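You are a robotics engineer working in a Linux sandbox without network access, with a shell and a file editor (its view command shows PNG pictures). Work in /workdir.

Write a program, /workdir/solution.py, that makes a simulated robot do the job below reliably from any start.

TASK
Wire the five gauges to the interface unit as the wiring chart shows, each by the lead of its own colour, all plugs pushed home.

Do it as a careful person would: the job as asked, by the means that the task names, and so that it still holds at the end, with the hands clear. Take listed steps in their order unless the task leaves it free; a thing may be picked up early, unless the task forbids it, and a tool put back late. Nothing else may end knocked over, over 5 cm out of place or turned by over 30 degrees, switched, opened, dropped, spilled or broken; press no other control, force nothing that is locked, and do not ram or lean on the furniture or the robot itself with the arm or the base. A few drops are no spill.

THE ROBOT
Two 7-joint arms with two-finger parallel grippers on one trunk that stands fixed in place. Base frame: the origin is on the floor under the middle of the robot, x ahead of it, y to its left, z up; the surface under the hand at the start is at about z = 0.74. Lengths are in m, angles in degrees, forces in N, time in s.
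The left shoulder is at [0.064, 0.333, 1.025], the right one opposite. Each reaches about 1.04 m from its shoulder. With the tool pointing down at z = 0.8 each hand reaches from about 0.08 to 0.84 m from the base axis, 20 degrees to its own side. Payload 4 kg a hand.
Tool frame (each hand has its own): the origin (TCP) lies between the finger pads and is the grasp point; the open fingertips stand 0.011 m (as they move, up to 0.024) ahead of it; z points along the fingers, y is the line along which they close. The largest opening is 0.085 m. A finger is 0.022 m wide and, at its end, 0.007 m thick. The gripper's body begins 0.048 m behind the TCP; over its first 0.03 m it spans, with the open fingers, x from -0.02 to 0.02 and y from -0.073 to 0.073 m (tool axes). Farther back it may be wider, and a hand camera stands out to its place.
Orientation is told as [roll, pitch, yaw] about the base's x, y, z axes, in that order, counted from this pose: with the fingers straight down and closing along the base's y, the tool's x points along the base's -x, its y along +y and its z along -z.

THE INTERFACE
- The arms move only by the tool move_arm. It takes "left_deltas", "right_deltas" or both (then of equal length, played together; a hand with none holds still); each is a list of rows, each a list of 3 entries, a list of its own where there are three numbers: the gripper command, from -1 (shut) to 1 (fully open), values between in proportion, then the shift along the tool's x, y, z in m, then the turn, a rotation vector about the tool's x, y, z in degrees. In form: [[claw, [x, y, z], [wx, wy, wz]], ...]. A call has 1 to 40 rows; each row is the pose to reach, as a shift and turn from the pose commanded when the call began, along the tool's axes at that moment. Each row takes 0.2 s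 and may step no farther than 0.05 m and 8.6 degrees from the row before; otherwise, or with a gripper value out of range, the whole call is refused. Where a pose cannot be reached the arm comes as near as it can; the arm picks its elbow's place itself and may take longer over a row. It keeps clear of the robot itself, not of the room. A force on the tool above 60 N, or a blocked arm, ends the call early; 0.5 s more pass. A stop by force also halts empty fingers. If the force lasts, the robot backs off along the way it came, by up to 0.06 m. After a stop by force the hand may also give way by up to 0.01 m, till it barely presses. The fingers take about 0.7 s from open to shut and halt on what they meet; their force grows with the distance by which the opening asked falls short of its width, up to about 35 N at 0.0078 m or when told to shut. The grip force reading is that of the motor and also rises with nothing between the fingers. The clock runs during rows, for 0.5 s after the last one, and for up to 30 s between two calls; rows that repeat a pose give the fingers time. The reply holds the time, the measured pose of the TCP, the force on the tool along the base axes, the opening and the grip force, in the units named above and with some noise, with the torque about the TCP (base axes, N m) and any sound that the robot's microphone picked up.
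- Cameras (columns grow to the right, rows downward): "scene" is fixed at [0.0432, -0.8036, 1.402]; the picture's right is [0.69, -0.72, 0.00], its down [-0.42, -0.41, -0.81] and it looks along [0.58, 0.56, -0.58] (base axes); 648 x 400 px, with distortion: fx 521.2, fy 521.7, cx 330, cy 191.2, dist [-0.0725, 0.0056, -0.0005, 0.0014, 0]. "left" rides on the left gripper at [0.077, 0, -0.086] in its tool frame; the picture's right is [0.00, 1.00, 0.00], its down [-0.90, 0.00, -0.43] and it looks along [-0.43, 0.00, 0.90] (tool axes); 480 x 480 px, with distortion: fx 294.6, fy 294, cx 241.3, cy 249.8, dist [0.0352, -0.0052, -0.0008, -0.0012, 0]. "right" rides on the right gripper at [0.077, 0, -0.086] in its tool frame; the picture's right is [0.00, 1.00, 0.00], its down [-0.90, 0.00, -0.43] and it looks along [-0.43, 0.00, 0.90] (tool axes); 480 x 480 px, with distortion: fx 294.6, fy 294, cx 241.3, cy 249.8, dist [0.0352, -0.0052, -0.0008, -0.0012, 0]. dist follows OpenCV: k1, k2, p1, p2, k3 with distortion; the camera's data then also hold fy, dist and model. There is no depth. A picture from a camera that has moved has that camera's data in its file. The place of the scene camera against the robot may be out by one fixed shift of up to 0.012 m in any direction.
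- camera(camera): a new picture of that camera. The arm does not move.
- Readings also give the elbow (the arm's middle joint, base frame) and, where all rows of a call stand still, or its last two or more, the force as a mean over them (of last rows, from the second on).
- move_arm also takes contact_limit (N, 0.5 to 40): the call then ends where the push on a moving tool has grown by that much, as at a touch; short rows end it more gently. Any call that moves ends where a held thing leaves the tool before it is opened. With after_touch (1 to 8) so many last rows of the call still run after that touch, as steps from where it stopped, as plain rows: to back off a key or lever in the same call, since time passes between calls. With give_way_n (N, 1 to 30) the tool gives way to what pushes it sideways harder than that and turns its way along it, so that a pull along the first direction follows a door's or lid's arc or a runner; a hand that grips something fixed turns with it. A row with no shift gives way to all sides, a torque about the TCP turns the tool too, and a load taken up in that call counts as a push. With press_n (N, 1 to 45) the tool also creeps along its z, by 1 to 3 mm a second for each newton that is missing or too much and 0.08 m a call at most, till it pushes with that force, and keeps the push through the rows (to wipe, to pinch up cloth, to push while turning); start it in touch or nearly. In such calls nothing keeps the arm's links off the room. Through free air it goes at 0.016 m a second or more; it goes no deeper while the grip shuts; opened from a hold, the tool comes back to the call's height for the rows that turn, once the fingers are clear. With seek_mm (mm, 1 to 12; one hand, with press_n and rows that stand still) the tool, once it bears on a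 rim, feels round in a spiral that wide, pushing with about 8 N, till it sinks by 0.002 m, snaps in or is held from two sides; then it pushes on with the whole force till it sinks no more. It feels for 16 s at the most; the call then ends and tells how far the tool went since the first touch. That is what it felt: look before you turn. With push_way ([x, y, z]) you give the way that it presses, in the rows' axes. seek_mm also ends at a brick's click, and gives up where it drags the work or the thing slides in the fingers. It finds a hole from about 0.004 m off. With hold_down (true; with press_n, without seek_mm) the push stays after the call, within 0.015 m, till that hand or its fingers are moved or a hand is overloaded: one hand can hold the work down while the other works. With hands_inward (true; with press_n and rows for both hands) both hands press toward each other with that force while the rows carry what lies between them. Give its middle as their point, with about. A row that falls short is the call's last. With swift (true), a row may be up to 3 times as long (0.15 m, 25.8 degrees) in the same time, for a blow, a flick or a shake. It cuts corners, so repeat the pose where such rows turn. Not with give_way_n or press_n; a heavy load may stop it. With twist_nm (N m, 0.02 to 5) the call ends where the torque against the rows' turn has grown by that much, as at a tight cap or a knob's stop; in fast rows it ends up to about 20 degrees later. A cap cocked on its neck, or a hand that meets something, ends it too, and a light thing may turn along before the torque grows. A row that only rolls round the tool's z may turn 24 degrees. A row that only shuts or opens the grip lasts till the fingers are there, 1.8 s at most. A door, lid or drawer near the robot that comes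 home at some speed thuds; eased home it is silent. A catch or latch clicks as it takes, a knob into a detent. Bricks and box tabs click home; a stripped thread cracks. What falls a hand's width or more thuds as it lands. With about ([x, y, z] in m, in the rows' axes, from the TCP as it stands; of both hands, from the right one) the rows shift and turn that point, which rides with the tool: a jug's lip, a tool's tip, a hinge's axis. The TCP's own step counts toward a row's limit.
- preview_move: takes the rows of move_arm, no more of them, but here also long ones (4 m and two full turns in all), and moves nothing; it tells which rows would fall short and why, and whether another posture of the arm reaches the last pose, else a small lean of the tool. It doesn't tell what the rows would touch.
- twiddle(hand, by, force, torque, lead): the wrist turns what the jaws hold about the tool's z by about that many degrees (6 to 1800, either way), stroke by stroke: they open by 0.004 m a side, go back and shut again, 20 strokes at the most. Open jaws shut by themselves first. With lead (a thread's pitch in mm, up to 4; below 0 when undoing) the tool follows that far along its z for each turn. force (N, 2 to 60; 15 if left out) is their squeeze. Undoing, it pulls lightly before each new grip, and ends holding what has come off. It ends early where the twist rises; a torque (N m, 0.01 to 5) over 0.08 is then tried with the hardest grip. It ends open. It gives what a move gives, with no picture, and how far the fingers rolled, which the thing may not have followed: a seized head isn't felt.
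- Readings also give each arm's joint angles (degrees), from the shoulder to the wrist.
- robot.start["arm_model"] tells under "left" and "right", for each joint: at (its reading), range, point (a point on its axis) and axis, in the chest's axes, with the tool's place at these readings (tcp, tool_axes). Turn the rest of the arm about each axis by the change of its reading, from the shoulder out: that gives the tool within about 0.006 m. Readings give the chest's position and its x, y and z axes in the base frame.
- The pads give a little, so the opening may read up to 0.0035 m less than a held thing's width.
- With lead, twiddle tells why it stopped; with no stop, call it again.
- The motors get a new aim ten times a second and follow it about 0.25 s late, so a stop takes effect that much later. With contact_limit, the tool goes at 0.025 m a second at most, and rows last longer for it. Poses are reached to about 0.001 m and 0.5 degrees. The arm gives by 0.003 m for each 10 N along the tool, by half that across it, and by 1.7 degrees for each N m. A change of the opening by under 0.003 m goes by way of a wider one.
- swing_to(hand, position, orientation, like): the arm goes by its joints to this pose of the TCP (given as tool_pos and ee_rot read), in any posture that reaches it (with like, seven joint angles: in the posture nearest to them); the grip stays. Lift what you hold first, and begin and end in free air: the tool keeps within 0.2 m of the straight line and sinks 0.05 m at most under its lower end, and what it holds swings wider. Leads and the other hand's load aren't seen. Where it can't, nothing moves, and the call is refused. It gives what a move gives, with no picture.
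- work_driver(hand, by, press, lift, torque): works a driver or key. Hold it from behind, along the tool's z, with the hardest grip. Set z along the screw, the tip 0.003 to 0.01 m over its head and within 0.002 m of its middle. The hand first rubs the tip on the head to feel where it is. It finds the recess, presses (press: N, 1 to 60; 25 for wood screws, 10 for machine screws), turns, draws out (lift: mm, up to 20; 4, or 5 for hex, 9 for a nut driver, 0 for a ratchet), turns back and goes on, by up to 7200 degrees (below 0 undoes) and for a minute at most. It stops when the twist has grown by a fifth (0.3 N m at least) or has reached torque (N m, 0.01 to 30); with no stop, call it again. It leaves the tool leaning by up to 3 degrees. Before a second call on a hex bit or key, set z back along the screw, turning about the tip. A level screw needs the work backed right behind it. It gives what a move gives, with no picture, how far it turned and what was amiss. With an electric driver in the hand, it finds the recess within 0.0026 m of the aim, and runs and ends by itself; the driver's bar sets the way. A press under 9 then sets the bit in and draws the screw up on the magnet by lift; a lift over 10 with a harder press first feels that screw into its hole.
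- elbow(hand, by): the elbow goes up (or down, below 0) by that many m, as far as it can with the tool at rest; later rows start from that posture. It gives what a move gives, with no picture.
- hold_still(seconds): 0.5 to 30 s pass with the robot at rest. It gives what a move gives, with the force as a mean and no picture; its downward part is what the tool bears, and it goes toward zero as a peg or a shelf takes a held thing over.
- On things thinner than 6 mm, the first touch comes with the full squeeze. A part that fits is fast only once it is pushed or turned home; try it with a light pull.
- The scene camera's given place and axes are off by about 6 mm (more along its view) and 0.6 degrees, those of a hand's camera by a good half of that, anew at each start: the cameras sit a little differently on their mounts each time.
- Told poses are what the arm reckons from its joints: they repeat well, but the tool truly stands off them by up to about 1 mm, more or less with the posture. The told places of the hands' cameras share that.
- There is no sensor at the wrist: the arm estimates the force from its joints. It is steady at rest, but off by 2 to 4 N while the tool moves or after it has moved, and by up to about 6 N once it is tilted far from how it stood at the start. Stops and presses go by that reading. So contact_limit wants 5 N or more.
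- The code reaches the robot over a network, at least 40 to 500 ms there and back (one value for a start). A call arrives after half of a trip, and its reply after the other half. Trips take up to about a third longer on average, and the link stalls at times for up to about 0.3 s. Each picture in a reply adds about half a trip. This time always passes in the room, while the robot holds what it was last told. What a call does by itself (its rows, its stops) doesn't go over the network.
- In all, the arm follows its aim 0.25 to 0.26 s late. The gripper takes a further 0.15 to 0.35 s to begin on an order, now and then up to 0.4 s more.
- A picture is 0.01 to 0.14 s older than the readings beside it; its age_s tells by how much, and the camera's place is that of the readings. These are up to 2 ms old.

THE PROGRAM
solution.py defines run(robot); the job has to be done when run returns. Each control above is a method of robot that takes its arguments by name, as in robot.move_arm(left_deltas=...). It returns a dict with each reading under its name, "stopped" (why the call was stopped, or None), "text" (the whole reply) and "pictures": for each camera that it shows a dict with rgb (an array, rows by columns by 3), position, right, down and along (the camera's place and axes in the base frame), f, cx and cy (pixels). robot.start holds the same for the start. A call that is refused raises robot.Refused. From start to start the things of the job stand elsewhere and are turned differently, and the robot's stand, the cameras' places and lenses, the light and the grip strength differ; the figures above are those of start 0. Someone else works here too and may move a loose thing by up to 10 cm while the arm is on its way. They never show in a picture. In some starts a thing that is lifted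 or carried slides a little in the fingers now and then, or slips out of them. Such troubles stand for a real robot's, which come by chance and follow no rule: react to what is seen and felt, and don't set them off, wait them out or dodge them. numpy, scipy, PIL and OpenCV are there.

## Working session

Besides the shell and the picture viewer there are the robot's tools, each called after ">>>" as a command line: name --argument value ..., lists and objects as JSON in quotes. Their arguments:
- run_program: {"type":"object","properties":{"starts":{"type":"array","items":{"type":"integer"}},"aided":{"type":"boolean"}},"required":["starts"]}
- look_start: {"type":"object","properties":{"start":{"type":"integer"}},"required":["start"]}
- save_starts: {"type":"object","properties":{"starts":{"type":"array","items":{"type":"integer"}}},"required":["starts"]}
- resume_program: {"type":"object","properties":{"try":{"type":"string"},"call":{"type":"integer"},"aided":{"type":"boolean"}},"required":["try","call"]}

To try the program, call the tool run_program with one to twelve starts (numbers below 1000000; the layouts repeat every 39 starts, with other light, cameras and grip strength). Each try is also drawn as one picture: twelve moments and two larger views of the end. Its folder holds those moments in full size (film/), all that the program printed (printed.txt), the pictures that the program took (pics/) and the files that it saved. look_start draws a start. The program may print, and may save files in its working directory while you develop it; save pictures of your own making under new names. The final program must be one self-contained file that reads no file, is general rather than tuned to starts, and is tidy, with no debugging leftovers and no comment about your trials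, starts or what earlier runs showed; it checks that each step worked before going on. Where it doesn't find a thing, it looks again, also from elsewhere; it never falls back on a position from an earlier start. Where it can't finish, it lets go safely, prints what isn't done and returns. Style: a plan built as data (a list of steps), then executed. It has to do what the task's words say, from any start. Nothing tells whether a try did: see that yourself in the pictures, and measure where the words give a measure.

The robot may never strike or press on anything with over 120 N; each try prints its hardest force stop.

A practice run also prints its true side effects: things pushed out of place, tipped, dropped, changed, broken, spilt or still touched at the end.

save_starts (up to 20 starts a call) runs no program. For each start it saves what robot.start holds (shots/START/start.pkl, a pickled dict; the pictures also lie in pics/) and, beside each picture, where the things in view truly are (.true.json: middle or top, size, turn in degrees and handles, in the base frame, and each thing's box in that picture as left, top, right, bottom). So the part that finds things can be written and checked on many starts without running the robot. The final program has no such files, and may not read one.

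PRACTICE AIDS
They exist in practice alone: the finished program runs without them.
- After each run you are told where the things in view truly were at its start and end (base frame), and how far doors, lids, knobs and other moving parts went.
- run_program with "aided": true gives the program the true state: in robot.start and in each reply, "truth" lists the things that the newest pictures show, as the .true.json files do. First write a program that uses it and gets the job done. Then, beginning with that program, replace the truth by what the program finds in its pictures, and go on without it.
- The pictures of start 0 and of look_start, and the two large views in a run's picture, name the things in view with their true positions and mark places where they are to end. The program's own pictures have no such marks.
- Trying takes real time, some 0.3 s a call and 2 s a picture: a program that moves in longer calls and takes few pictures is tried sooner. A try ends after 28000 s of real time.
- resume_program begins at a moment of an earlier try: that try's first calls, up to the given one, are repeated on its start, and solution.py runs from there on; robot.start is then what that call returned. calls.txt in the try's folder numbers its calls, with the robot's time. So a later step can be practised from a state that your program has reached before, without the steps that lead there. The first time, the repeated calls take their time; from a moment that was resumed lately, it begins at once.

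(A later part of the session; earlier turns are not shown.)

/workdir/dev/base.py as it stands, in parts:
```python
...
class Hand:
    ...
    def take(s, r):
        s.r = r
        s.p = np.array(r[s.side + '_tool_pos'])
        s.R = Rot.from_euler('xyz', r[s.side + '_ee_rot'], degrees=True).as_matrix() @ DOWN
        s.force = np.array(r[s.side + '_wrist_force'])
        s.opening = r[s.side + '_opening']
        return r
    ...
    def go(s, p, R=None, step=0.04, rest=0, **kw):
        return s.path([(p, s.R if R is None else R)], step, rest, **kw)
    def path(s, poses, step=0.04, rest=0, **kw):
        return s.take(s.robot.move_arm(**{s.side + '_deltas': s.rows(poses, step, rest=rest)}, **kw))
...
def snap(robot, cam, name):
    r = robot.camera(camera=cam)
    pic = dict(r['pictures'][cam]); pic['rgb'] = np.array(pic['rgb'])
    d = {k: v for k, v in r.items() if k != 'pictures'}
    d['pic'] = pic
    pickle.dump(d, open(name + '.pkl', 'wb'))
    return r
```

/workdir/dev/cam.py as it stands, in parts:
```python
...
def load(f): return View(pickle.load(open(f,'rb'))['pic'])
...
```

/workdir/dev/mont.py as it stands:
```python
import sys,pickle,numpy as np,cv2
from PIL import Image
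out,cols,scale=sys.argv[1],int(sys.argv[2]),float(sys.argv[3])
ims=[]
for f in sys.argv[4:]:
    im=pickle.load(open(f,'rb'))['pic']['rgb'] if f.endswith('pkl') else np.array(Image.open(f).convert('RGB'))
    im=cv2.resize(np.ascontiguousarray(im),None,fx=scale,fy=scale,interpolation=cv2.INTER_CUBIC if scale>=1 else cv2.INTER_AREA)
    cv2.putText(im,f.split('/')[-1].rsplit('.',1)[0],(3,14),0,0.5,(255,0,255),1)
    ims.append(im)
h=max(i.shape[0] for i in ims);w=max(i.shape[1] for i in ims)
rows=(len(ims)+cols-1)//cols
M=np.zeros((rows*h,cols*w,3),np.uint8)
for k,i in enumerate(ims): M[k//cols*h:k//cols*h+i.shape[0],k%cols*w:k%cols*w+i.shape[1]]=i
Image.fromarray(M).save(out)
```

View /workdir/v/m.png

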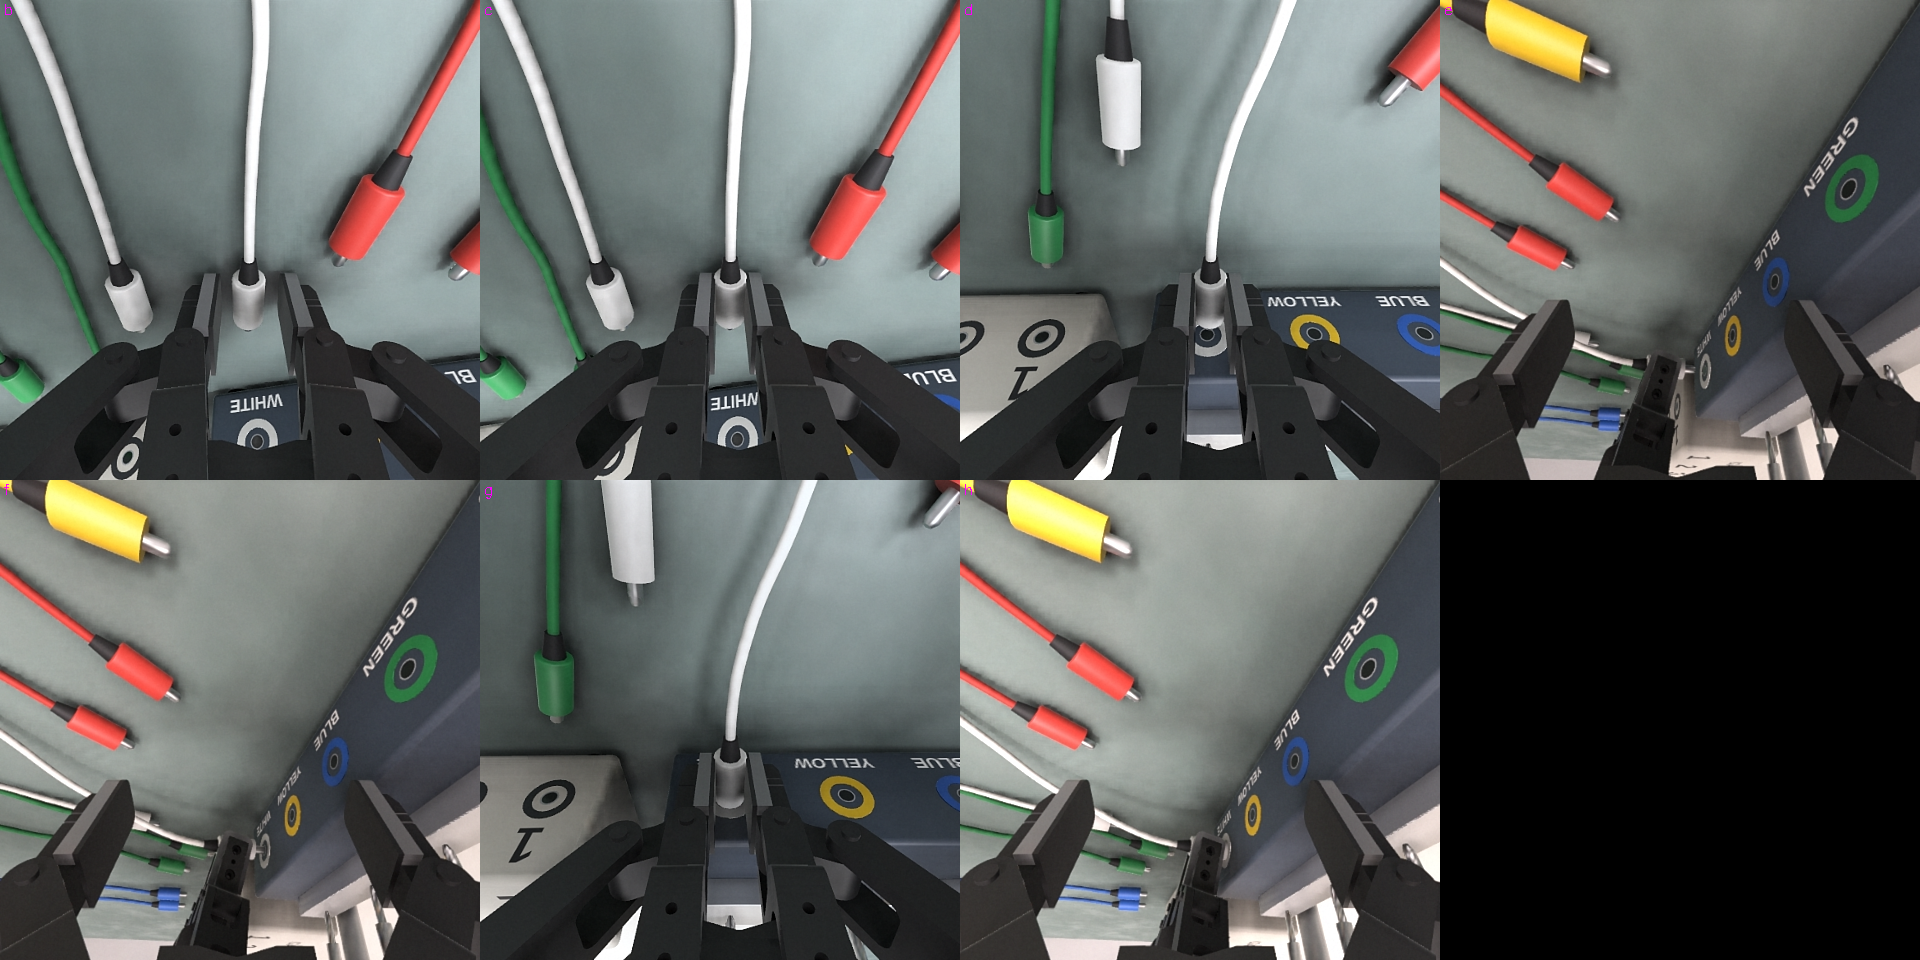

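```bash
cd /workdir; grep -a "joint angles\|allow\|right_tool_pos\|right_elbow" runs/004_start0/printed.txt | cut -c1-150 | tail -5; cat > dev/kin.py <<'EOF'
import pickle,numpy as np
from scipy.spatial.transform import Rotation as Rot
from scipy.optimize import least_squares
M=pickle.load(open('shots/0/start.pkl','rb'))['arm_model']['right']
DOWN=np.diag([-1.,1,-1])
def axes(yaw=0.0, lean=0.0, roll=0.0): return Rot.from_euler('xyz', [roll, -lean, yaw], degrees=True).as_matrix() @ DOWN
P=np.array(M['point'])+[0,0,1.0247];A=np.array(M['axis']);Q=np.array(M['at'])
def fk(q):
    R=np.eye(3);t=np.zeros(3);pts=[]
    Rs=Rot.from_rotvec(A*np.radians(q-Q)[:,None]).as_matrix()
    for i in range(7):
        pts.append(R@P[i]+t); t=t+R@(P[i]-Rs[i]@P[i]); R=R@Rs[i]
    return R@(np.array(M['tcp'])+[0,0,1.0247])+t,R@np.array(M['tool_axes']).T,pts
def swivel(pts):
    s,e,w=pts[1],pts[3],pts[5];n=(w-s)/np.linalg.norm(w-s);l=np.cross([0,0,1],n);l/=np.linalg.norm(l);u=np.cross(n,l)
    return np.degrees(np.arctan2((e-s)@l,(e-s)@u))
def ik(p,R,sw,q0):
    def f(q):
        a,b,pts=fk(q);return np.r_[(a-p)*300,Rot.from_matrix(b@R.T).as_rotvec(degrees=True),swivel(pts)-sw]
    r=least_squares(f,q0);return r.x,r.cost
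if __name__=='__main__':
    print(swivel(fk(Q)[2]))
    for p in ([0.69,-0.06,0.795],[0.58,-0.06,0.795],[0.69,-0.3,0.795],[0.69,-0.62,0.795],[0.5,-0.1,0.767],[0.62,-0.1,0.767],[0.5,-0.35,0.767],[0.62,-0.6,0.767]):
        print(p)
        for yaw in ([0] if p[2]>0.78 else [-60,-30,0,30,60]):
            s=''
            for sw in (-60,-40,-20,0,20,40,60):
                q,c=ik(np.array(p),axes(yaw,15),sw,[sw,40,sw,90,0,50,-180]); s+='  sw%3d: j5 %4d j6 %3d j7 %4d%s'%(sw,q[4],q[5],q[6]+180,'!' if c>1e-3 else '')
            print(' yaw %3d'%yaw,s)
EOF
python3 dev/kin.py; python3 -c "
import pickle
for i in range(0,39):
    d=pickle.load(open(f'shots/{i}/start.pkl','rb')); print(i,d['left_tool_pos'],d['left_ee_rot'][2],d['left_joint angles'][6],d['right_tool_pos'],d['right_ee_rot'][2],d['right_joint angles'])
"
```

```text
left_joint angles: [27.0, -0.6, 11.9, 106.5, 0.0, 74.1, 164.8]
right_tool_pos: [0.5496, -0.4392, 0.9801]
right_joint angles: [-8.9, 12.3, 12.7, 117.8, -41.3, 22.0, -124.4]
right_elbow: [0.1492, -0.3501, 1.436]
right joints allow a turn about the tool's z of: [60.0, -360.0]
6.6701825442004194
[0.69, -0.06, 0.795]
 yaw   0   sw-60: j5   75 j6  69 j7  -63  sw-40: j5   57 j6  57 j7  -57  sw-20: j5   34 j6  48 j7  -47  sw  0: j5    7 j6  44 j7  -30  sw 20: j5  -20 j6  45 j7  -13  sw 40: j5  -44 j6  52 j7    0  sw 60: j5  -64 j6  63 j7    9
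[0.58, -0.06, 0.795]
 yaw   0   sw-60: j5   81 j6  68 j7  -84  sw-40: j5   66 j6  52 j7  -78  sw-20: j5   45 j6  39 j7  -66  sw  0: j5   13 j6  31 j7  -41  sw 20: j5  -24 j6  33 j7  -11  sw 40: j5  -51 j6  43 j7    8  sw 60: j5  -69 j6  57 j7   18
[0.69, -0.3, 0.795]
 yaw   0   sw-60: j5   76 j6  62 j7  -50  sw-40: j5   58 j6  48 j7  -42  sw-20: j5   33 j6  37 j7  -27  sw  0: j5    0 j6  33 j7   -2  sw 20: j5  -33 j6  37 j7   22  sw 40: j5  -57 j6  48 j7   37  sw 60: j5  -74 j6  62 j7   44
[0.69, -0.62, 0.795]
 yaw   0   sw-60: j5   62 j6  61 j7   -4  sw-40: j5   41 j6  52 j7    4  sw-20: j5   16 j6  46 j7   18  sw  0: j5  -11 j6  46 j7   34  sw 20: j5  -36 j6  51 j7   49  sw 40: j5  -58 j6  60 j7   59  sw 60: j5  -75 j6  71 j7   64
[0.5, -0.1, 0.767]
 yaw -60   sw-60: j5   76 j6  80 j7 -149  sw-40: j5   63 j6  64 j7 -143  sw-20: j5   45 j6  51 j7 -132  sw  0: j5   21 j6  41 j7 -113  sw 20: j5   -8 j6  40 j7  -87  sw 40: j5  -36 j6  46 j7  -64  sw 60: j5  -55 j6  59 j7  -50
 yaw -30   sw-60: j5   83 j6  74 j7 -127  sw-40: j5   72 j6  56 j7 -122  sw-20: j5   55 j6  41 j7 -112  sw  0: j5   27 j6  29 j7  -89  sw 20: j5  -15 j6  27 j7  -51  sw 40: j5  -48 j6  37 j7  -23  sw 60: j5  -66 j6  52 j7  -10
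 yaw   0   sw-60: j5   88 j6  66 j7 -100  sw-40: j5   78 j6  47 j7  -97  sw-20: j5   63 j6  30 j7  -88  sw  0: j5   24 j6  17 j7  -55  sw 20: j5  -39 j6  20 j7    3  sw 40: j5  -67 j6  35 j7   27  sw 60: j5  -80 j6  53 j7   33
 yaw  30   sw-60: j5   88 j6  57 j7  -67  sw-40: j5   78 j6  38 j7  -63  sw-20: j5   58 j6  21 j7  -49  sw  0: j5   -7 j6  12 j7   10  sw 20: j5  -62 j6  24 j7   60  sw 40: j5  -78 j6  41 j7   70  sw 60: j5  -87 j6  60 j7   73
 yaw  60   sw-60: j5   79 j6  50 j7  -26  sw-40: j5   64 j6  33 j7  -17  sw-20: j5   30 j6  19 j7   10  sw  0: j5  -30 j6  19 j7   66  sw 20: j5  -63 j6  33 j7   94  sw 40: j5  -77 j6  51 j7  102  sw 60: j5  -86 j6  69 j7  105
[0.62, -0.1, 0.767]
 yaw -60   sw-60: j5   76 j6  82 j7 -128  sw-40: j5   59 j6  70 j7 -123  sw-20: j5   40 j6  60 j7 -114  sw  0: j5   17 j6  53 j7 -100  sw 20: j5   -7 j6  52 j7  -83  sw 40: j5  -31 j6  57 j7  -68  sw 60: j5  -51 j6  66 j7  -57
 yaw -30   sw-60: j5   81 j6  73 j7 -105  sw-40: j5   65 j6  59 j7 -100  sw-20: j5   45 j6  47 j7  -90  sw  0: j5   18 j6  40 j7  -72  sw 20: j5  -12 j6  39 j7  -48  sw 40: j5  -40 j6  46 j7  -29  sw 60: j5  -60 j6  57 j7  -17
 yaw   0   sw-60: j5   82 j6  64 j7  -77  sw-40: j5   67 j6  49 j7  -72  sw-20: j5   45 j6  36 j7  -60  sw  0: j5   11 j6  29 j7  -34  sw 20: j5  -27 j6  31 j7   -3  sw 40: j5  -55 j6  42 j7   15  sw 60: j5  -73 j6  56 j7   24
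 yaw  30   sw-60: j5   78 j6  57 j7  -43  sw-40: j5   60 j6  42 j7  -35  sw-20: j5   33 j6  30 j7  -17  sw  0: j5   -7 j6  26 j7   14  sw 20: j5  -43 j6  34 j7   43  sw 40: j5  -66 j6  47 j7   57  sw 60: j5  -81 j6  62 j7   62
 yaw  60   sw-60: j5   67 j6  54 j7   -1  sw-40: j5   46 j6  41 j7    9  sw-20: j5   15 j6  34 j7   31  sw  0: j5  -19 j6  34 j7   58  sw 20: j5  -48 j6  43 j7   78  sw 40: j5  -67 j6  56 j7   89  sw 60: j5  -82 j6  71 j7   93
[0.5, -0.35, 0.767]
 yaw -60   sw-60: j5   85 j6  73 j7 -135  sw-40: j5   76 j6  55 j7 -132  sw-20: j5   62 j6  37 j7 -122  sw  0: j5   34 j6  23 j7  -98  sw 20: j5  -20 j6  20 j7  -46  sw 40: j5  -56 j6  33 j7  -14  sw 60: j5  -71 j6  50 j7   -2
 yaw -30   sw-60: j5   91 j6  66 j7 -109  sw-40: j5   85 j6  47 j7 -108  sw-20: j5   74 j6  28 j7 -102  sw  0: j5   39 j6  11 j7  -71  sw 20: j5  -55 j6  15 j7   20  sw 40: j5  -77 j6  33 j7   39  sw 60: j5  -84 j6  52 j7   42
 yaw   0   sw-60: j5   92 j6  57 j7  -76  sw-40: j5   87 j6  37 j7  -75  sw-20: j5   76 j6  18 j7  -69  sw  0: j5  -18 j6   5 j7   21  sw 20: j5  -78 j6  21 j7   78  sw 40: j5  -86 j6  41 j7   82  sw 60: j5  -90 j6  60 j7   82
 yaw  30   sw-60: j5   84 j6  49 j7  -34  sw-40: j5   74 j6  30 j7  -28  sw-20: j5   43 j6  14 j7   -2  sw  0: j5  -45 j6  14 j7   82  sw 20: j5  -73 j6  31 j7  107  sw 40: j5  -83 j6  50 j7  113  sw 60: j5  -88 j6  69 j7  114
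 yaw  60   sw-60: j5   70 j6  48 j7   10  sw-40: j5   51 j6  32 j7   25  sw-20: j5   12 j6  22 j7   59  sw  0: j5  -36 j6  26 j7  105  sw 20: j5  -61 j6  40 j7  127  sw 40: j5  -74 j6  58 j7  136  sw 60: j5  -82 j6  76 j7  140
[0.62, -0.6, 0.767]
 yaw -60   sw-60: j5   81 j6  68 j7  -87  sw-40: j5   65 j6  54 j7  -82  sw-20: j5   44 j6  42 j7  -70  sw  0: j5   14 j6  35 j7  -50  sw 20: j5  -19 j6  35 j7  -24  sw 40: j5  -47 j6  44 j7   -4  sw 60: j5  -67 j6  57 j7    5
 yaw -30   sw-60: j5   79 j6  60 j7  -55  sw-40: j5   62 j6  45 j7  -48  sw-20: j5   37 j6  34 j7  -33  sw  0: j5    0 j6  28 j7   -5  sw 20: j5  -36 j6  33 j7   23  sw 40: j5  -61 j6  45 j7   39  sw 60: j5  -77 j6  60 j7   45
 yaw   0   sw-60: j5   70 j6  55 j7  -16  sw-40: j5   50 j6  42 j7   -6  sw-20: j5   21 j6  33 j7   13  sw  0: j5  -15 j6  32 j7   41  sw 20: j5  -45 j6  40 j7   63  sw 40: j5  -66 j6  53 j7   74  sw 60: j5  -81 j6  68 j7   79
 yaw  30   sw-60: j5   57 j6  57 j7   26  sw-40: j5   35 j6  47 j7   38  sw-20: j5    8 j6  42 j7   56  sw  0: j5  -20 j6  44 j7   76  sw 20: j5  -45 j6  51 j7   92  sw 40: j5  -64 j6  63 j7  101  sw 60: j5  -79 j6  77 j7  106
 yaw  60   sw-60: j5   48 j6  67 j7   64  sw-40: j5   28 j6  60 j7   75  sw-20: j5    4 j6  56 j7   89  sw  0: j5  -19 j6  58 j7  103  sw 20: j5  -40 j6  64 j7  115  sw 40: j5  -59 j6  73 j7  124  sw 60: j5  -75 j6  85 j7  128
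0 [0.3752, -0.0191, 1.1158] 0.0 133.3 [0.3832, -0.5119, 1.118] 0.1 [-0.3, 7.9, 34.8, 85.9, -4.5, 87.4, -144.9]
1 [0.3757, -0.0213, 1.0319] 0.0 134.2 [0.5196, -0.5444, 1.0143] 0.1 [-0.3, 32.2, 43.6, 75.8, -21.9, 80.3, -137.0]
2 [0.3731, -0.0493, 1.0353] 0.0 131.5 [0.3982, -0.4843, 1.1175] 0.0 [7.1, 8.3, 38.2, 85.8, -5.2, 87.6, -149.0]
3 [0.5433, -0.0198, 1.0597] 0.0 136.5 [0.4172, -0.4686, 1.0937] 0.0 [21.6, 12.3, 54.5, 88.4, -10.0, 84.4, -146.8]
4 [0.5381, -0.0747, 1.0297] 0.1 137.2 [0.3219, -0.4969, 1.0476] 0.2 [-27.1, 1.0, 5.8, 105.4, -0.1, 73.6, -146.9]
5 [0.5422, -0.0348, 1.1018] 0.0 140.3 [0.3889, -0.5643, 1.1115] 0.1 [-18.9, 12.4, 21.8, 81.0, -4.5, 87.5, -139.5]
6 [0.373, -0.0486, 1.0395] 0.0 121.0 [0.4479, -0.6051, 1.0593] -0.1 [-18.8, 23.7, 26.4, 75.8, -10.4, 82.8, -135.5]
7 [0.3767, -0.0052, 1.0497] 0.0 132.9 [0.426, -0.4442, 1.035] -0.1 [19.8, 13.5, 47.0, 97.1, -10.2, 73.8, -150.8]
8 [0.3755, -0.0245, 1.0154] 0.1 131.0 [0.3932, -0.5112, 1.1182] 0.0 [-1.0, 9.3, 34.1, 84.3, -5.3, 88.0, -145.1]
9 [0.3748, -0.0381, 1.022] 0.1 132.7 [0.4333, -0.5374, 1.1178] 0.0 [5.9, 19.1, 51.9, 76.4, -14.9, 91.4, -135.9]
10 [0.3764, -0.0075, 1.1055] 0.1 133.9 [0.4473, -0.466, 1.0632] 0.0 [22.7, 19.5, 59.5, 88.5, -16.9, 81.8, -142.3]
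11 [0.4545, -0.0697, 1.0694] 0.0 138.0 [0.4026, -0.5464, 1.1172] 0.0 [-11.0, 12.8, 28.3, 79.9, -6.0, 88.8, -141.2]
12 [0.5383, -0.0747, 1.018] 0.0 135.1 [0.2623, -0.3777, 1.0527] 0.1 [-82.9, -22.3, -44.2, 115.6, -15.4, 81.1, -136.5]
13 [0.5406, -0.054, 1.071] 0.0 137.5 [0.4275, -0.5711, 1.0597] 0.1 [-14.1, 18.6, 27.5, 83.1, -8.6, 80.3, -138.1]
14 [0.4545, -0.0725, 1.0251] 0.1 138.0 [0.4207, -0.4788, 1.0911] 0.0 [18.8, 13.7, 53.7, 87.5, -11.0, 84.4, -144.8]
15 [0.5422, -0.0337, 1.099] 0.0 139.9 [0.3911, -0.4902, 1.1175] 0.1 [6.2, 7.7, 38.1, 86.4, -4.7, 87.5, -148.0]
16 [0.4515, -0.0893, 1.0364] 0.0 129.7 [0.4813, -0.4978, 1.0162] 0.1 [8.0, 24.9, 45.3, 86.7, -18.0, 75.9, -141.0]
17 [0.543, -0.0108, 1.0871] 0.0 140.2 [0.3689, -0.5146, 1.0721] 0.0 [-3.1, 7.2, 32.3, 94.9, -3.9, 79.1, -144.1]
18 [0.3752, -0.0278, 1.0872] 0.1 133.8 [0.3839, -0.5857, 1.0218] -0.1 [-25.8, 15.8, 16.7, 93.0, -4.7, 71.9, -136.7]
19 [0.4523, -0.0815, 1.0386] 0.0 130.2 [0.4084, -0.4692, 1.0745] 0.0 [19.8, 11.0, 51.4, 92.7, -8.8, 80.4, -147.5]
20 [0.3744, -0.0352, 1.0443] 0.0 133.4 [0.4763, -0.5551, 1.044] 0.0 [-4.5, 25.2, 38.0, 78.9, -15.4, 81.0, -137.8]
21 [0.5335, -0.1053, 1.0109] 0.2 136.9 [0.4714, -0.5028, 1.056] 0.0 [5.8, 21.8, 42.8, 82.5, -14.8, 81.5, -142.9]
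22 [0.4553, -0.0637, 1.0825] 0.0 141.4 [0.4158, -0.5413, 1.1175] 0.0 [4.5, 16.5, 49.7, 78.9, -12.5, 90.2, -136.1]
23 [0.5411, -0.0502, 1.0662] 0.1 142.8 [0.4326, -0.4539, 1.051] 0.0 [23.5, 15.8, 55.3, 93.3, -13.3, 77.8, -146.3]
24 [0.3741, -0.0399, 1.0941] 0.0 130.7 [0.4059, -0.5747, 1.046] 0.0 [-18.8, 16.5, 22.6, 87.9, -6.4, 76.9, -138.1]
25 [0.5382, -0.0782, 1.0406] 0.0 140.7 [0.4463, -0.6249, 1.0345] 0.1 [-23.4, 25.6, 22.6, 77.0, -9.7, 79.3, -134.1]
26 [0.452, -0.0834, 1.034] 0.0 137.2 [0.347, -0.5142, 1.0809] 0.0 [-13.5, 3.9, 21.2, 96.2, -1.4, 80.2, -145.1]
27 [0.3759, -0.0146, 1.1045] 0.0 133.2 [0.5098, -0.5537, 1.0331] 0.1 [-3.3, 30.2, 40.4, 74.1, -19.2, 82.3, -137.7]
28 [0.5409, -0.0501, 1.075] 0.0 142.8 [0.4144, -0.4705, 1.0804] 0.0 [19.0, 11.9, 51.1, 90.7, -9.3, 81.8, -147.2]
29 [0.3737, -0.0352, 1.0192] 0.3 122.9 [0.3705, -0.4997, 1.0188] 0.4 [-3.1, 8.4, 29.9, 103.5, -4.3, 69.2, -145.4]
30 [0.4546, -0.0669, 1.0968] 0.0 137.9 [0.4208, -0.6081, 1.0123] 0.0 [-26.4, 21.8, 16.6, 86.2, -6.4, 72.9, -136.2]
31 [0.3761, -0.0086, 1.0213] 0.0 130.6 [0.4201, -0.4651, 1.1128] 0.1 [26.1, 13.7, 61.2, 85.0, -12.0, 88.4, -145.2]
32 [0.3746, -0.0381, 1.034] 0.0 122.1 [0.3652, -0.5249, 1.0077] -0.1 [-6.4, 10.3, 31.5, 103.8, -5.8, 67.5, -140.4]
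33 [0.3762, -0.0026, 1.1047] 0.1 133.4 [0.5123, -0.5503, 1.0247] 0.1 [-3.5, 30.4, 39.0, 75.0, -18.8, 81.0, -138.5]
34 [0.4528, -0.0807, 1.034] 0.0 130.3 [0.4806, -0.5789, 1.0473] -0.1 [-10.5, 26.8, 33.3, 74.8, -14.2, 82.6, -137.3]
35 [0.4536, -0.0763, 1.1] 0.0 135.6 [0.3938, -0.4991, 1.1175] 0.0 [2.7, 8.6, 35.8, 85.3, -5.0, 87.7, -146.9]
36 [0.5442, -0.0109, 1.0928] 0.0 143.0 [0.4626, -0.5933, 1.0422] 0.0 [-14.0, 25.5, 31.0, 77.2, -13.0, 80.9, -135.4]
37 [0.4552, -0.0644, 1.1176] 0.0 136.7 [0.4142, -0.4708, 1.0787] 0.1 [18.1, 11.8, 50.0, 91.0, -9.1, 81.5, -147.3]
38 [0.5418, -0.0445, 1.0788] 0.0 143.2 [0.5058, -0.565, 1.0467] 0.0 [-3.1, 30.9, 44.2, 71.7, -21.0, 85.4, -135.3]
```

```bash
cd /workdir; cat > dev/e3.py <<'EOF'
def say(H,tag):
    r=H.r
    extra=[l for l in r['text'].split('\n') if not l.startswith(('left','right','chest','time'))]
    print(tag, r['time'], H.p, r[H.side+'_ee_rot'], r[H.side+'_joint angles'], r[H.side+'_elbow'], H.force, extra)
def run(robot):
    R = Hand(robot, 'right'); L = Hand(robot, 'left')
    L.go([0.33, 0.30, 1.10],axes(20,0)); say(L,'left')
    R.go([0.50,-0.40,1.02],axes(0,50)); say(R,'pre')
    R.take(robot.swing_to(hand='right',position=[0.50,-0.40,1.02],orientation=[0,-50,0],like=[-70,30,-60,115,-100,-35,-70])); say(R,'swing')
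    snap(robot,'right','chart')
    print(robot.preview_move(right_deltas=[[1,[0,0,0.05],[0,0,0]]]))
    print(robot.preview_move(right_deltas=[[1,[0,0,0.9],[0,0,0]]]))
    R.go([0.45,-0.35,0.98],axes(0,32)); say(R,'over'); snap(robot,'right','over')
    for k,y in enumerate((-0.55,-0.35,-0.15)):
        R.go([0.58,y,0.97],axes(0,0)); say(R,'top'); snap(robot,'right','top%d'%k)
    for p,yaws in (([0.58,-0.05,0.93],(0,-45,45,90,0)),([0.68,-0.06,0.95],(0,)),([0.45,-0.1,0.83],(0,-45,45,0)),([0.45,-0.35,0.83],(0,-45,-90,45,90,0)),([0.58,-0.62,0.83],(0,-45,-90,45,90,0)),([0.69,-0.63,0.88],(0,))):
        for yaw in yaws:
            R.go(p,axes(yaw,15)); say(R,str(p)+str(yaw))
EOF
cat dev/base.py dev/e3.py > solution.py
```

```text
(no output)
```

>>> run_program --starts '[1]'

```text
start 1: the program ran to its end; ended at 82 s after 37 calls; force stops 0; side effects: none; picture: runs/006_start1/film.png
truly, at the start (base frame, m): yellow lead middle [0.486, -0.221, 0.743]; yellow plug middle [0.603, -0.143, 0.747], turned -67.0 degrees; yellow plug middle [0.624, -0.19, 0.747], turned -67.0 degrees; red lead middle [0.419, -0.339, 0.742]; red plug middle [0.549, -0.284, 0.747], turned -78.0 degrees; red plug middle [0.56, -0.335, 0.747], turned -78.0 degrees; white lead middle [0.527, -0.451, 0.743]; white plug middle [0.639, -0.366, 0.747], turned -61.0 degrees; white plug middle [0.662, -0.412, 0.747], turned -69.0 degrees; green lead middle [0.513, -0.529, 0.743]; green plug middle [0.65, -0.498, 0.747], turned -86.0 degrees; green plug middle [0.653, -0.551, 0.747], turned -89.0 degrees; blue lead middle [0.515, -0.673, 0.743]; blue plug middle [0.65, -0.631, 0.747], turned -83.0 degrees; blue plug middle [0.656, -0.683, 0.747], turned -84.0 degrees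; interface unit middle [0.74, -0.554, 0.776], turned -89.0 degrees
truly, at the end (base frame, m): yellow lead middle [0.486, -0.221, 0.743]; yellow plug middle [0.603, -0.143, 0.747], turned -67.0 degrees; yellow plug middle [0.624, -0.19, 0.747], turned -67.0 degrees; red lead middle [0.419, -0.339, 0.742]; red plug middle [0.549, -0.284, 0.747], turned -78.0 degrees; red plug middle [0.56, -0.335, 0.747], turned -78.0 degrees; white lead middle [0.527, -0.451, 0.743]; white plug middle [0.639, -0.366, 0.747], turned -61.0 degrees; white plug middle [0.662, -0.412, 0.747], turned -69.0 degrees; green lead middle [0.513, -0.529, 0.743]; green plug middle [0.65, -0.498, 0.747], turned -86.0 degrees; green plug middle [0.653, -0.551, 0.747], turned -89.0 degrees; blue lead middle [0.515, -0.673, 0.743]; blue plug middle [0.65, -0.631, 0.747], turned -83.0 degrees; blue plug middle [0.656, -0.683, 0.747], turned -84.0 degrees; interface unit middle [0.74, -0.554, 0.776], turned -89.0 degrees
-175.6] [0.1549, 0.0739, 0.9541] [ 1.8 -3.   0.1] []
[0.45, -0.1, 0.83]45 45.8 [ 0.4498 -0.0996  0.8303] [0.0, -15.2, 45.2] [75.8, 78.5, 103.7, 119.8, -88.5, 96.1, -90.1] [0.1749, 0.0679, 1.1021] [ 0.4 -2.6  0.7] []
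[0.45, -0.1, 0.83]0 48.0 [ 0.4496 -0.1002  0.8295] [0.3, -14.9, -0.1] [82.9, 83.9, 108.3, 117.9, -85.0, 91.4, -143.7] [0.1249, 0.0841, 1.063] [ 0.3 -2.5 -0.2] []
[0.45, -0.35, 0.83]0 51.0 [ 0.4507 -0.3491  0.8311] [-0.3, -15.0, 0.3] [48.2, 75.1, 105.6, 131.1, -83.5, 90.0, -94.6] [0.342, -0.0349, 1.127] [ 1.5 -2.4  0.6] []
[0.45, -0.35, 0.83]-45 53.2 [ 0.45   -0.3504  0.8297] [0.0, -14.9, -45.1] [54.9, 82.8, 110.3, 126.8, -79.1, 88.6, -150.7] [0.3119, 0.0039, 1.0721] [ 2.2 -2.8  0.5] []
[0.45, -0.35, 0.83]-90 55.4 [ 0.4499 -0.3503  0.8302] [0.1, -14.9, -69.1] [45.8, 103.4, 131.6, 121.2, -81.0, 117.5, -175.5] [0.356, -0.049, 0.9231] [ 2.  -2.1  1.2] []
[0.45, -0.35, 0.83]45 59.3 [ 0.4495 -0.3505  0.8298] [0.2, -15.0, 45.2] [37.9, 69.8, 98.1, 125.7, -79.8, 95.1, -46.6] [0.381, -0.0958, 1.1638] [ 1.8 -3.6 -0.7] []
[0.45, -0.35, 0.83]90 61.4 [ 0.4503 -0.3499  0.8299] [-0.1, -15.0, 89.9] [33.4, 67.4, 91.0, 114.7, -71.6, 96.4, -10.1] [0.393, -0.1249, 1.1798] [ 3.1 -1.7 -0.3] []
[0.45, -0.35, 0.83]0 64.7 [ 0.4498 -0.3501  0.8304] [-0.3, -15.2, 0.0] [48.1, 75.2, 105.7, 131.5, -83.7, 90.1, -94.5] [0.343, -0.0351, 1.126] [ 1.6 -1.6  1.3] []
[0.58, -0.62, 0.83]0 67.1 [ 0.5807 -0.6197  0.8285] [0.2, -14.7, 0.2] [4.7, 76.8, 93.2, 88.5, -91.5, 92.2, -96.0] [0.471, -0.308, 1.1151] [ 0.6 -0.9  0.4] []
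[0.58, -0.62, 0.83]-45 69.3 [ 0.58   -0.6196  0.8301] [0.0, -15.0, -45.0] [12.1, 79.7, 97.9, 90.9, -88.1, 85.2, -145.0] [0.4681, -0.2549, 1.0939] [ 1.9 -0.9 -1. ] []
[0.58, -0.62, 0.83]-90 70.9 [ 0.5798 -0.62    0.8301] [0.1, -15.0, -69.9] [13.4, 81.8, 100.1, 86.7, -83.6, 85.5, -175.1] [0.4691, -0.246, 1.0792] [ 1.7 -0.6 -0.3] []
[0.58, -0.62, 0.83]45 74.9 [ 0.5801 -0.6199  0.8303] [-0.1, -14.9, 44.9] [-3.5, 74.8, 87.5, 76.6, -87.1, 99.5, -56.3] [0.466, -0.3661, 1.129] [ 1.1 -1.3 -0.6] []
[0.58, -0.62, 0.83]90 77.0 [ 0.5804 -0.6202  0.8294] [0.1, -15.1, 90.1] [-10.5, 72.6, 76.6, 58.7, -74.1, 102.0, -23.6] [0.4551, -0.413, 1.1449] [ 1.8 -1.9  0. ] []
[0.58, -0.62, 0.83]0 80.3 [ 0.5793 -0.6206  0.8303] [-0.2, -15.3, -0.2] [4.7, 71.0, 85.8, 89.5, -86.1, 84.4, -95.6] [0.4589, -0.308, 1.1561] [ 4.  -2.1  0.1] []
[0.69, -0.63, 0.88]0 82.1 [ 0.69   -0.6295  0.8793] [0.0, -15.0, 0.0] [-1.8, 71.3, 85.5, 59.8, -84.7, 88.4, -118.7] [0.46, -0.3541, 1.154] [-0.2 -2.7 -0.5] []
```

```bash
cd /workdir; head -17 runs/006_start1/printed.txt | cut -c1-700;python3 dev/mont.py v/m.png 4 1 runs/006_start1/{chart,over,top0,top2}.pkl
```

```text
left 3.2 [0.3304 0.2994 1.0995] [-0.2, 0.0, 20.0] [28.5, -6.5, 19.7, 102.4, 2.1, 83.7, 150.8] [0.023, 0.357, 1.4429] [1.5 0.7 0.7] []
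pre 6.6 [ 0.5001 -0.4002  1.0199] [-0.2, -49.9, -0.1] [15.4, -1.6, 34.0, 137.5, -108.1, 13.9, -58.5] [0.0531, -0.338, 1.4449] [ 2.2 -3.7  1.7] []
swing 10.5 [ 0.5    -0.4003  1.0199] [-0.2, -49.9, 0.0] [-6.1, -0.9, 12.8, 136.9, -107.3, 14.6, -59.6] [0.055, -0.3351, 1.446] [ 0.9 -3.8  0.3] []
{'stopped': None, 'text': 'every row is in reach', 'every row is in reach': '', 'pictures': {}}
{'stopped': None, 'text': 'right hand would fall short: row 1 (row 1: joint 4 at its end (1 is at the shoulder); short by 0.254 m and 0.0 degrees; no clear posture reaches the last pose from here)', 'right hand would fall short': 'row 1 (row 1: joint 4 at its end (1 is at the shoulder); short by 0.254 m and 0.0 degrees; no clear posture reaches the last pose from here)', 'pictures': {}}
over 14.9 [ 0.4502 -0.3498  0.9802] [-0.1, -32.2, 0.2] [-11.2, -1.7, -5.6, 132.0, -10.3, 17.9, -165.3] [0.046, -0.3328, 1.4451] [ 3.2 -2.1  0.6] []
top 17.7 [ 0.5798 -0.5498  0.9691] [0.2, 0.2, -0.1] [-19.6, 38.2, 7.0, 66.0, -4.6, 76.2, -153.9] [0.3043, -0.422, 1.3548] [ 1.3 -2.4  0.9] []
top 20.2 [ 0.5792 -0.3505  0.97  ] [-0.1, -0.1, 0.0] [5.0, 31.9, 12.3, 77.5, -6.7, 71.2, -172.3] [0.2831, -0.316, 1.3809] [ 3.2 -2.3 -0.3] []
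top 23.5 [ 0.5802 -0.1507  0.9708] [0.1, 0.0, 0.1] [44.9, 42.6, 52.7, 71.0, -33.1, 81.4, -175.3] [0.2701, -0.1321, 1.3308] [ 1.6 -1.8  0. ] []
[0.58, -0.05, 0.93]0 26.3 [ 0.5796 -0.0488  0.9303] [0.1, -15.1, -0.1] [68.0, 49.8, 70.3, 83.6, -48.4, 64.3, -175.5] [0.191, -0.032, 1.292] [ 1.2 -2.6 -0.5] []
[0.58, -0.05, 0.93]-45 28.1 [ 0.58   -0.0503  0.9298] [0.0, -15.3, -12.0] [66.6, 82.8, 120.4, 81.2, -88.4, 105.8, -175.2] [0.2399, 0.0478, 1.072] [ 2.3 -4.6  0.3] []
[0.58, -0.05, 0.93]45 30.5 [ 0.5791 -0.0493  0.9296] [0.3, -15.0, 45.2] [64.1, 70.7, 103.2, 85.1, -85.7, 99.0, -112.1] [0.247, 0.0229, 1.1579] [ 0.2 -2.2  0.5] []
[0.58, -0.05, 0.93]90 32.8 [ 0.5805 -0.0502  0.9305] [0.0, -14.9, 89.6] [55.4, 63.9, 89.0, 74.9, -78.7, 100.6, -71.9] [0.286, -0.023, 1.2039] [ 0.9 -2.1  0.6] []
[0.58, -0.05, 0.93]0 36.0 [ 0.5801 -0.0504  0.9294] [0.2, -15.0, -0.1] [70.0, 71.7, 104.0, 83.7, -77.5, 91.0, -162.4] [0.2099, 0.043, 1.151] [ 3.5 -3.3  1.1] []
[0.68, -0.06, 0.95]0 37.5 [ 0.6797 -0.0597  0.9506] [-0.4, -14.5, 0.2] [54.0, 70.9, 100.5, 59.0, -80.1, 94.1, -171.5] [0.305, -0.0141, 1.157] [ 1.9 -2.2 -1.4] []
[0.45, -0.1, 0.83]0 40.5 [ 0.452  -0.0984  0.8278] [0.3, -15.4, -0.2] [84.3, 79.1, 103.1, 117.8, -83.3, 83.8, -144.6] [0.1139, 0.0809, 1.0979] [ 2.3 -2.3  0.1] []
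[0.45, -0.1, 0.83]-45 42.5 [ 0.4503 -0.1002  0.8291] [-0.1, -15.3, -26.8] [78.9, 99.0, 124.0, 112.1, -87.0, 109.6, -175.6] [0.1549, 0.0739, 0.9541] [ 1.8 -3.   0.1] []
```

View /workdir/v/m.png

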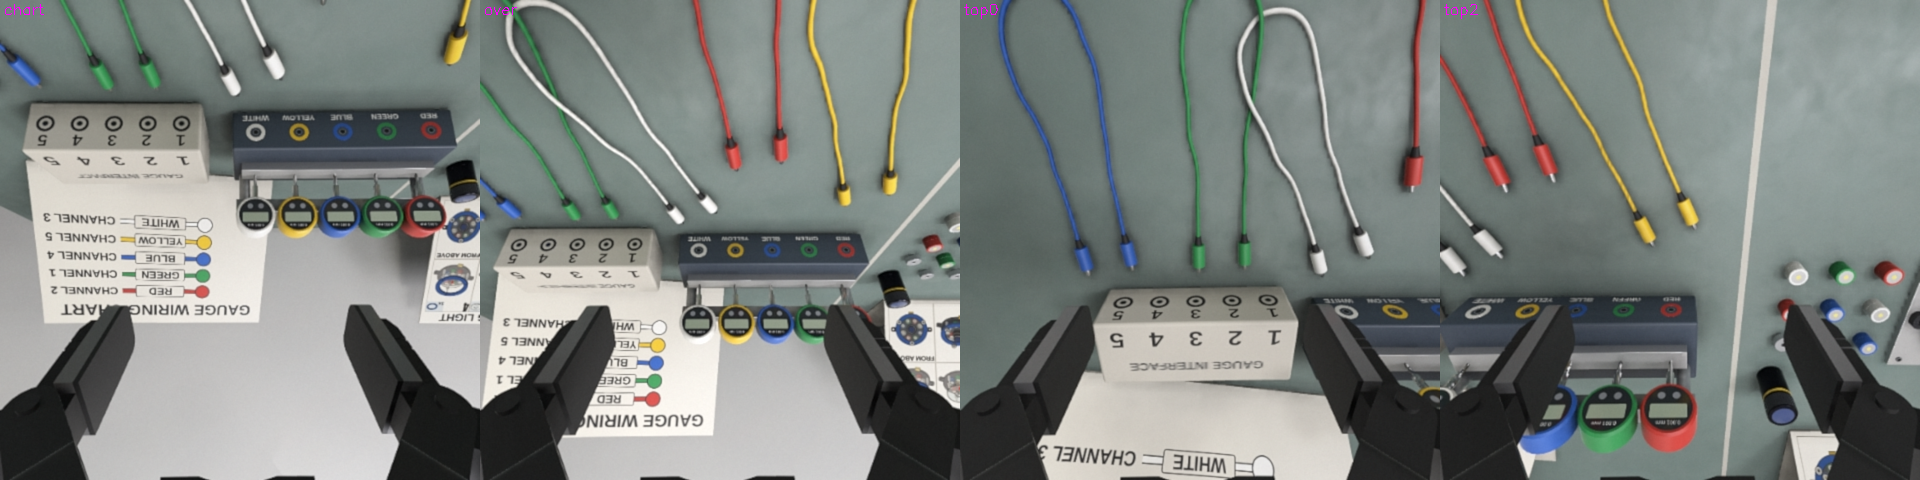

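```bash
cd /workdir; python3 - <<'EOF'
import sys; sys.path.insert(0,'dev')
from kin import *
np.set_printoptions(precision=3,suppress=True,linewidth=150)
for p,lean in (([0.50,-0.35,1.02],50),([0.55,-0.35,1.02],50),([0.5,-0.35,1.0],40)):
  for sw in (0,-20,-40,-60):
    q,c=ik(np.array(p),axes(0,lean),sw,[-60,30,-50,120,-100,-35,-70]); print(p,lean,sw,q.round(0),round(c,3),fk(q)[2][3])
for i in range(0,39,2):
    d=pickle.load(open(f'shots/{i}/start.pkl','rb')); pic=d['pictures']['right']
    R=Rot.from_euler('xyz',d['right_ee_rot'],degrees=True).as_matrix()@DOWN
    print(i,R.T@(pic['position']-d['right_tool_pos']),R.T@pic['along'],R.T@pic['right'],pic['f'],pic['cx'],pic['cy'],pic['rgb'].shape,pic['model'],pic['dist'])
from PIL import Image
import cv2
ims=[cv2.resize(pickle.load(open(f'shots/{i}/start.pkl','rb'))['pictures']['right']['rgb'],(240,240),interpolation=cv2.INTER_AREA) for i in list(range(39))+[0]]
Image.fromarray(np.vstack([np.hstack(ims[r*8:r*8+8]) for r in range(5)])).save('v/m.png')
EOF
```

```text
[0.5, -0.35, 1.02] 50 0 [  -4.   -2.    2.  138. -143.    7.  -33.] 0.0 [ 0.045 -0.334  1.445]
[0.5, -0.35, 1.02] 50 -20 [ -90.   16.  -95.  137.  -64.  -16. -108.] 0.0 [ 0.048 -0.437  1.432]
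[0.5, -0.35, 1.02] 50 -40 [ -82.   30. -101.  137.  -76.  -35.  -94.] 0.0 [ 0.077 -0.536  1.392]
[0.5, -0.35, 1.02] 50 -60 [ -74.   44. -109.  137.  -79.  -55.  -90.] 0.0 [ 0.128 -0.611  1.33 ]
[0.55, -0.35, 1.02] 50 0 [  -3.    5.    1.  131. -147.    7.  -30.] 0.0 [ 0.094 -0.337  1.444]
[0.55, -0.35, 1.02] 50 -20 [ -67.   17.  -74.  130.  -67.  -16. -105.] 0.0 [ 0.097 -0.442  1.429]
[0.55, -0.35, 1.02] 50 -40 [-70.  32. -90. 130. -76. -36. -92.] 0.0 [ 0.123 -0.538  1.385]
[0.55, -0.35, 1.02] 50 -60 [ -66.   46. -101.  130.  -77.  -55.  -87.] 0.0 [ 0.168 -0.611  1.319]
[0.5, -0.35, 1.0] 40 0 [  -4.    1.    1.  131.  -21.    9. -155.] 0.0 [ 0.066 -0.336  1.445]
[0.5, -0.35, 1.0] 40 -20 [ -79.   16.  -86.  129. -115.  -18.  -58.] 0.0 [ 0.07  -0.439  1.431]
[0.5, -0.35, 1.0] 40 -40 [-76.  31. -97. 129. -99. -37. -73.] 0.0 [ 0.098 -0.535  1.39 ]
[0.5, -0.35, 1.0] 40 -60 [ -70.   45. -106.  129.  -93.  -57.  -77.] 0.0 [ 0.148 -0.609  1.327]
0 [ 0.077 -0.    -0.086] [-0.429 -0.     0.903] [-0.  1.  0.] 294.6 241.3 249.8 (480, 480, 3) radial [ 0.035 -0.005 -0.001 -0.001  0.   ]
2 [ 0.077  0.    -0.086] [-0.431  0.001  0.902] [ 0.002  1.    -0.   ] 294.6 241.3 249.8 (480, 480, 3) radial [ 0.035 -0.005 -0.001 -0.001  0.   ]
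4 [ 0.078  0.    -0.086] [-0.431 -0.     0.902] [-0.  1.  0.] 294.6 241.3 249.8 (480, 480, 3) radial [ 0.035 -0.005 -0.001 -0.001  0.   ]
6 [ 0.078 -0.    -0.086] [-0.43   0.     0.903] [0.002 1.    0.001] 294.6 241.3 249.8 (480, 480, 3) radial [ 0.035 -0.005 -0.001 -0.001  0.   ]
8 [ 0.076  0.    -0.086] [-0.433  0.001  0.902] [-0.002  1.    -0.002] 294.6 241.3 249.8 (480, 480, 3) radial [ 0.035 -0.005 -0.001 -0.001  0.   ]
10 [ 0.077 -0.    -0.086] [-0.43   0.001  0.903] [ 0.001  1.    -0.   ] 294.6 241.3 249.8 (480, 480, 3) radial [ 0.035 -0.005 -0.001 -0.001  0.   ]
12 [ 0.077 -0.    -0.086] [-0.433  0.001  0.902] [-0.     1.    -0.002] 294.6 241.3 249.8 (480, 480, 3) radial [ 0.035 -0.005 -0.001 -0.001  0.   ]
14 [ 0.077 -0.    -0.086] [-0.431  0.     0.902] [0.001 1.    0.   ] 294.6 241.3 249.8 (480, 480, 3) radial [ 0.035 -0.005 -0.001 -0.001  0.   ]
16 [ 0.077  0.    -0.086] [-0.429  0.001  0.904] [ 0.     1.    -0.001] 294.6 241.3 249.8 (480, 480, 3) radial [ 0.035 -0.005 -0.001 -0.001  0.   ]
18 [ 0.077  0.    -0.086] [-0.432  0.001  0.902] [ 0.     1.    -0.001] 294.6 241.3 249.8 (480, 480, 3) radial [ 0.035 -0.005 -0.001 -0.001  0.   ]
20 [ 0.077  0.    -0.086] [-0.428  0.     0.904] [-0.  1. -0.] 294.6 241.3 249.8 (480, 480, 3) radial [ 0.035 -0.005 -0.001 -0.001  0.   ]
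22 [ 0.077 -0.    -0.086] [-0.43  -0.001  0.903] [-0.  1.  0.] 294.6 241.3 249.8 (480, 480, 3) radial [ 0.035 -0.005 -0.001 -0.001  0.   ]
24 [ 0.077  0.001 -0.086] [-0.429  0.     0.903] [-0.  1.  0.] 294.6 241.3 249.8 (480, 480, 3) radial [ 0.035 -0.005 -0.001 -0.001  0.   ]
26 [ 0.077 -0.    -0.086] [-0.429 -0.001  0.903] [0.001 1.    0.001] 294.6 241.3 249.8 (480, 480, 3) radial [ 0.035 -0.005 -0.001 -0.001  0.   ]
28 [ 0.077  0.001 -0.086] [-0.428  0.001  0.904] [ 0.     1.    -0.001] 294.6 241.3 249.8 (480, 480, 3) radial [ 0.035 -0.005 -0.001 -0.001  0.   ]
30 [ 0.077  0.001 -0.086] [-0.429 -0.     0.903] [0.001 1.    0.001] 294.6 241.3 249.8 (480, 480, 3) radial [ 0.035 -0.005 -0.001 -0.001  0.   ]
32 [ 0.077 -0.001 -0.086] [-0.429 -0.     0.903] [-0.  1.  0.] 294.6 241.3 249.8 (480, 480, 3) radial [ 0.035 -0.005 -0.001 -0.001  0.   ]
34 [ 0.077 -0.001 -0.086] [-0.431  0.     0.902] [ 0.  1. -0.] 294.6 241.3 249.8 (480, 480, 3) radial [ 0.035 -0.005 -0.001 -0.001  0.   ]
36 [ 0.078  0.    -0.086] [-0.429 -0.001  0.903] [-0.002  1.     0.   ] 294.6 241.3 249.8 (480, 480, 3) radial [ 0.035 -0.005 -0.001 -0.001  0.   ]
38 [ 0.077  0.    -0.086] [-0.431  0.     0.902] [-0.  1. -0.] 294.6 241.3 249.8 (480, 480, 3) radial [ 0.035 -0.005 -0.001 -0.001  0.   ]
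```

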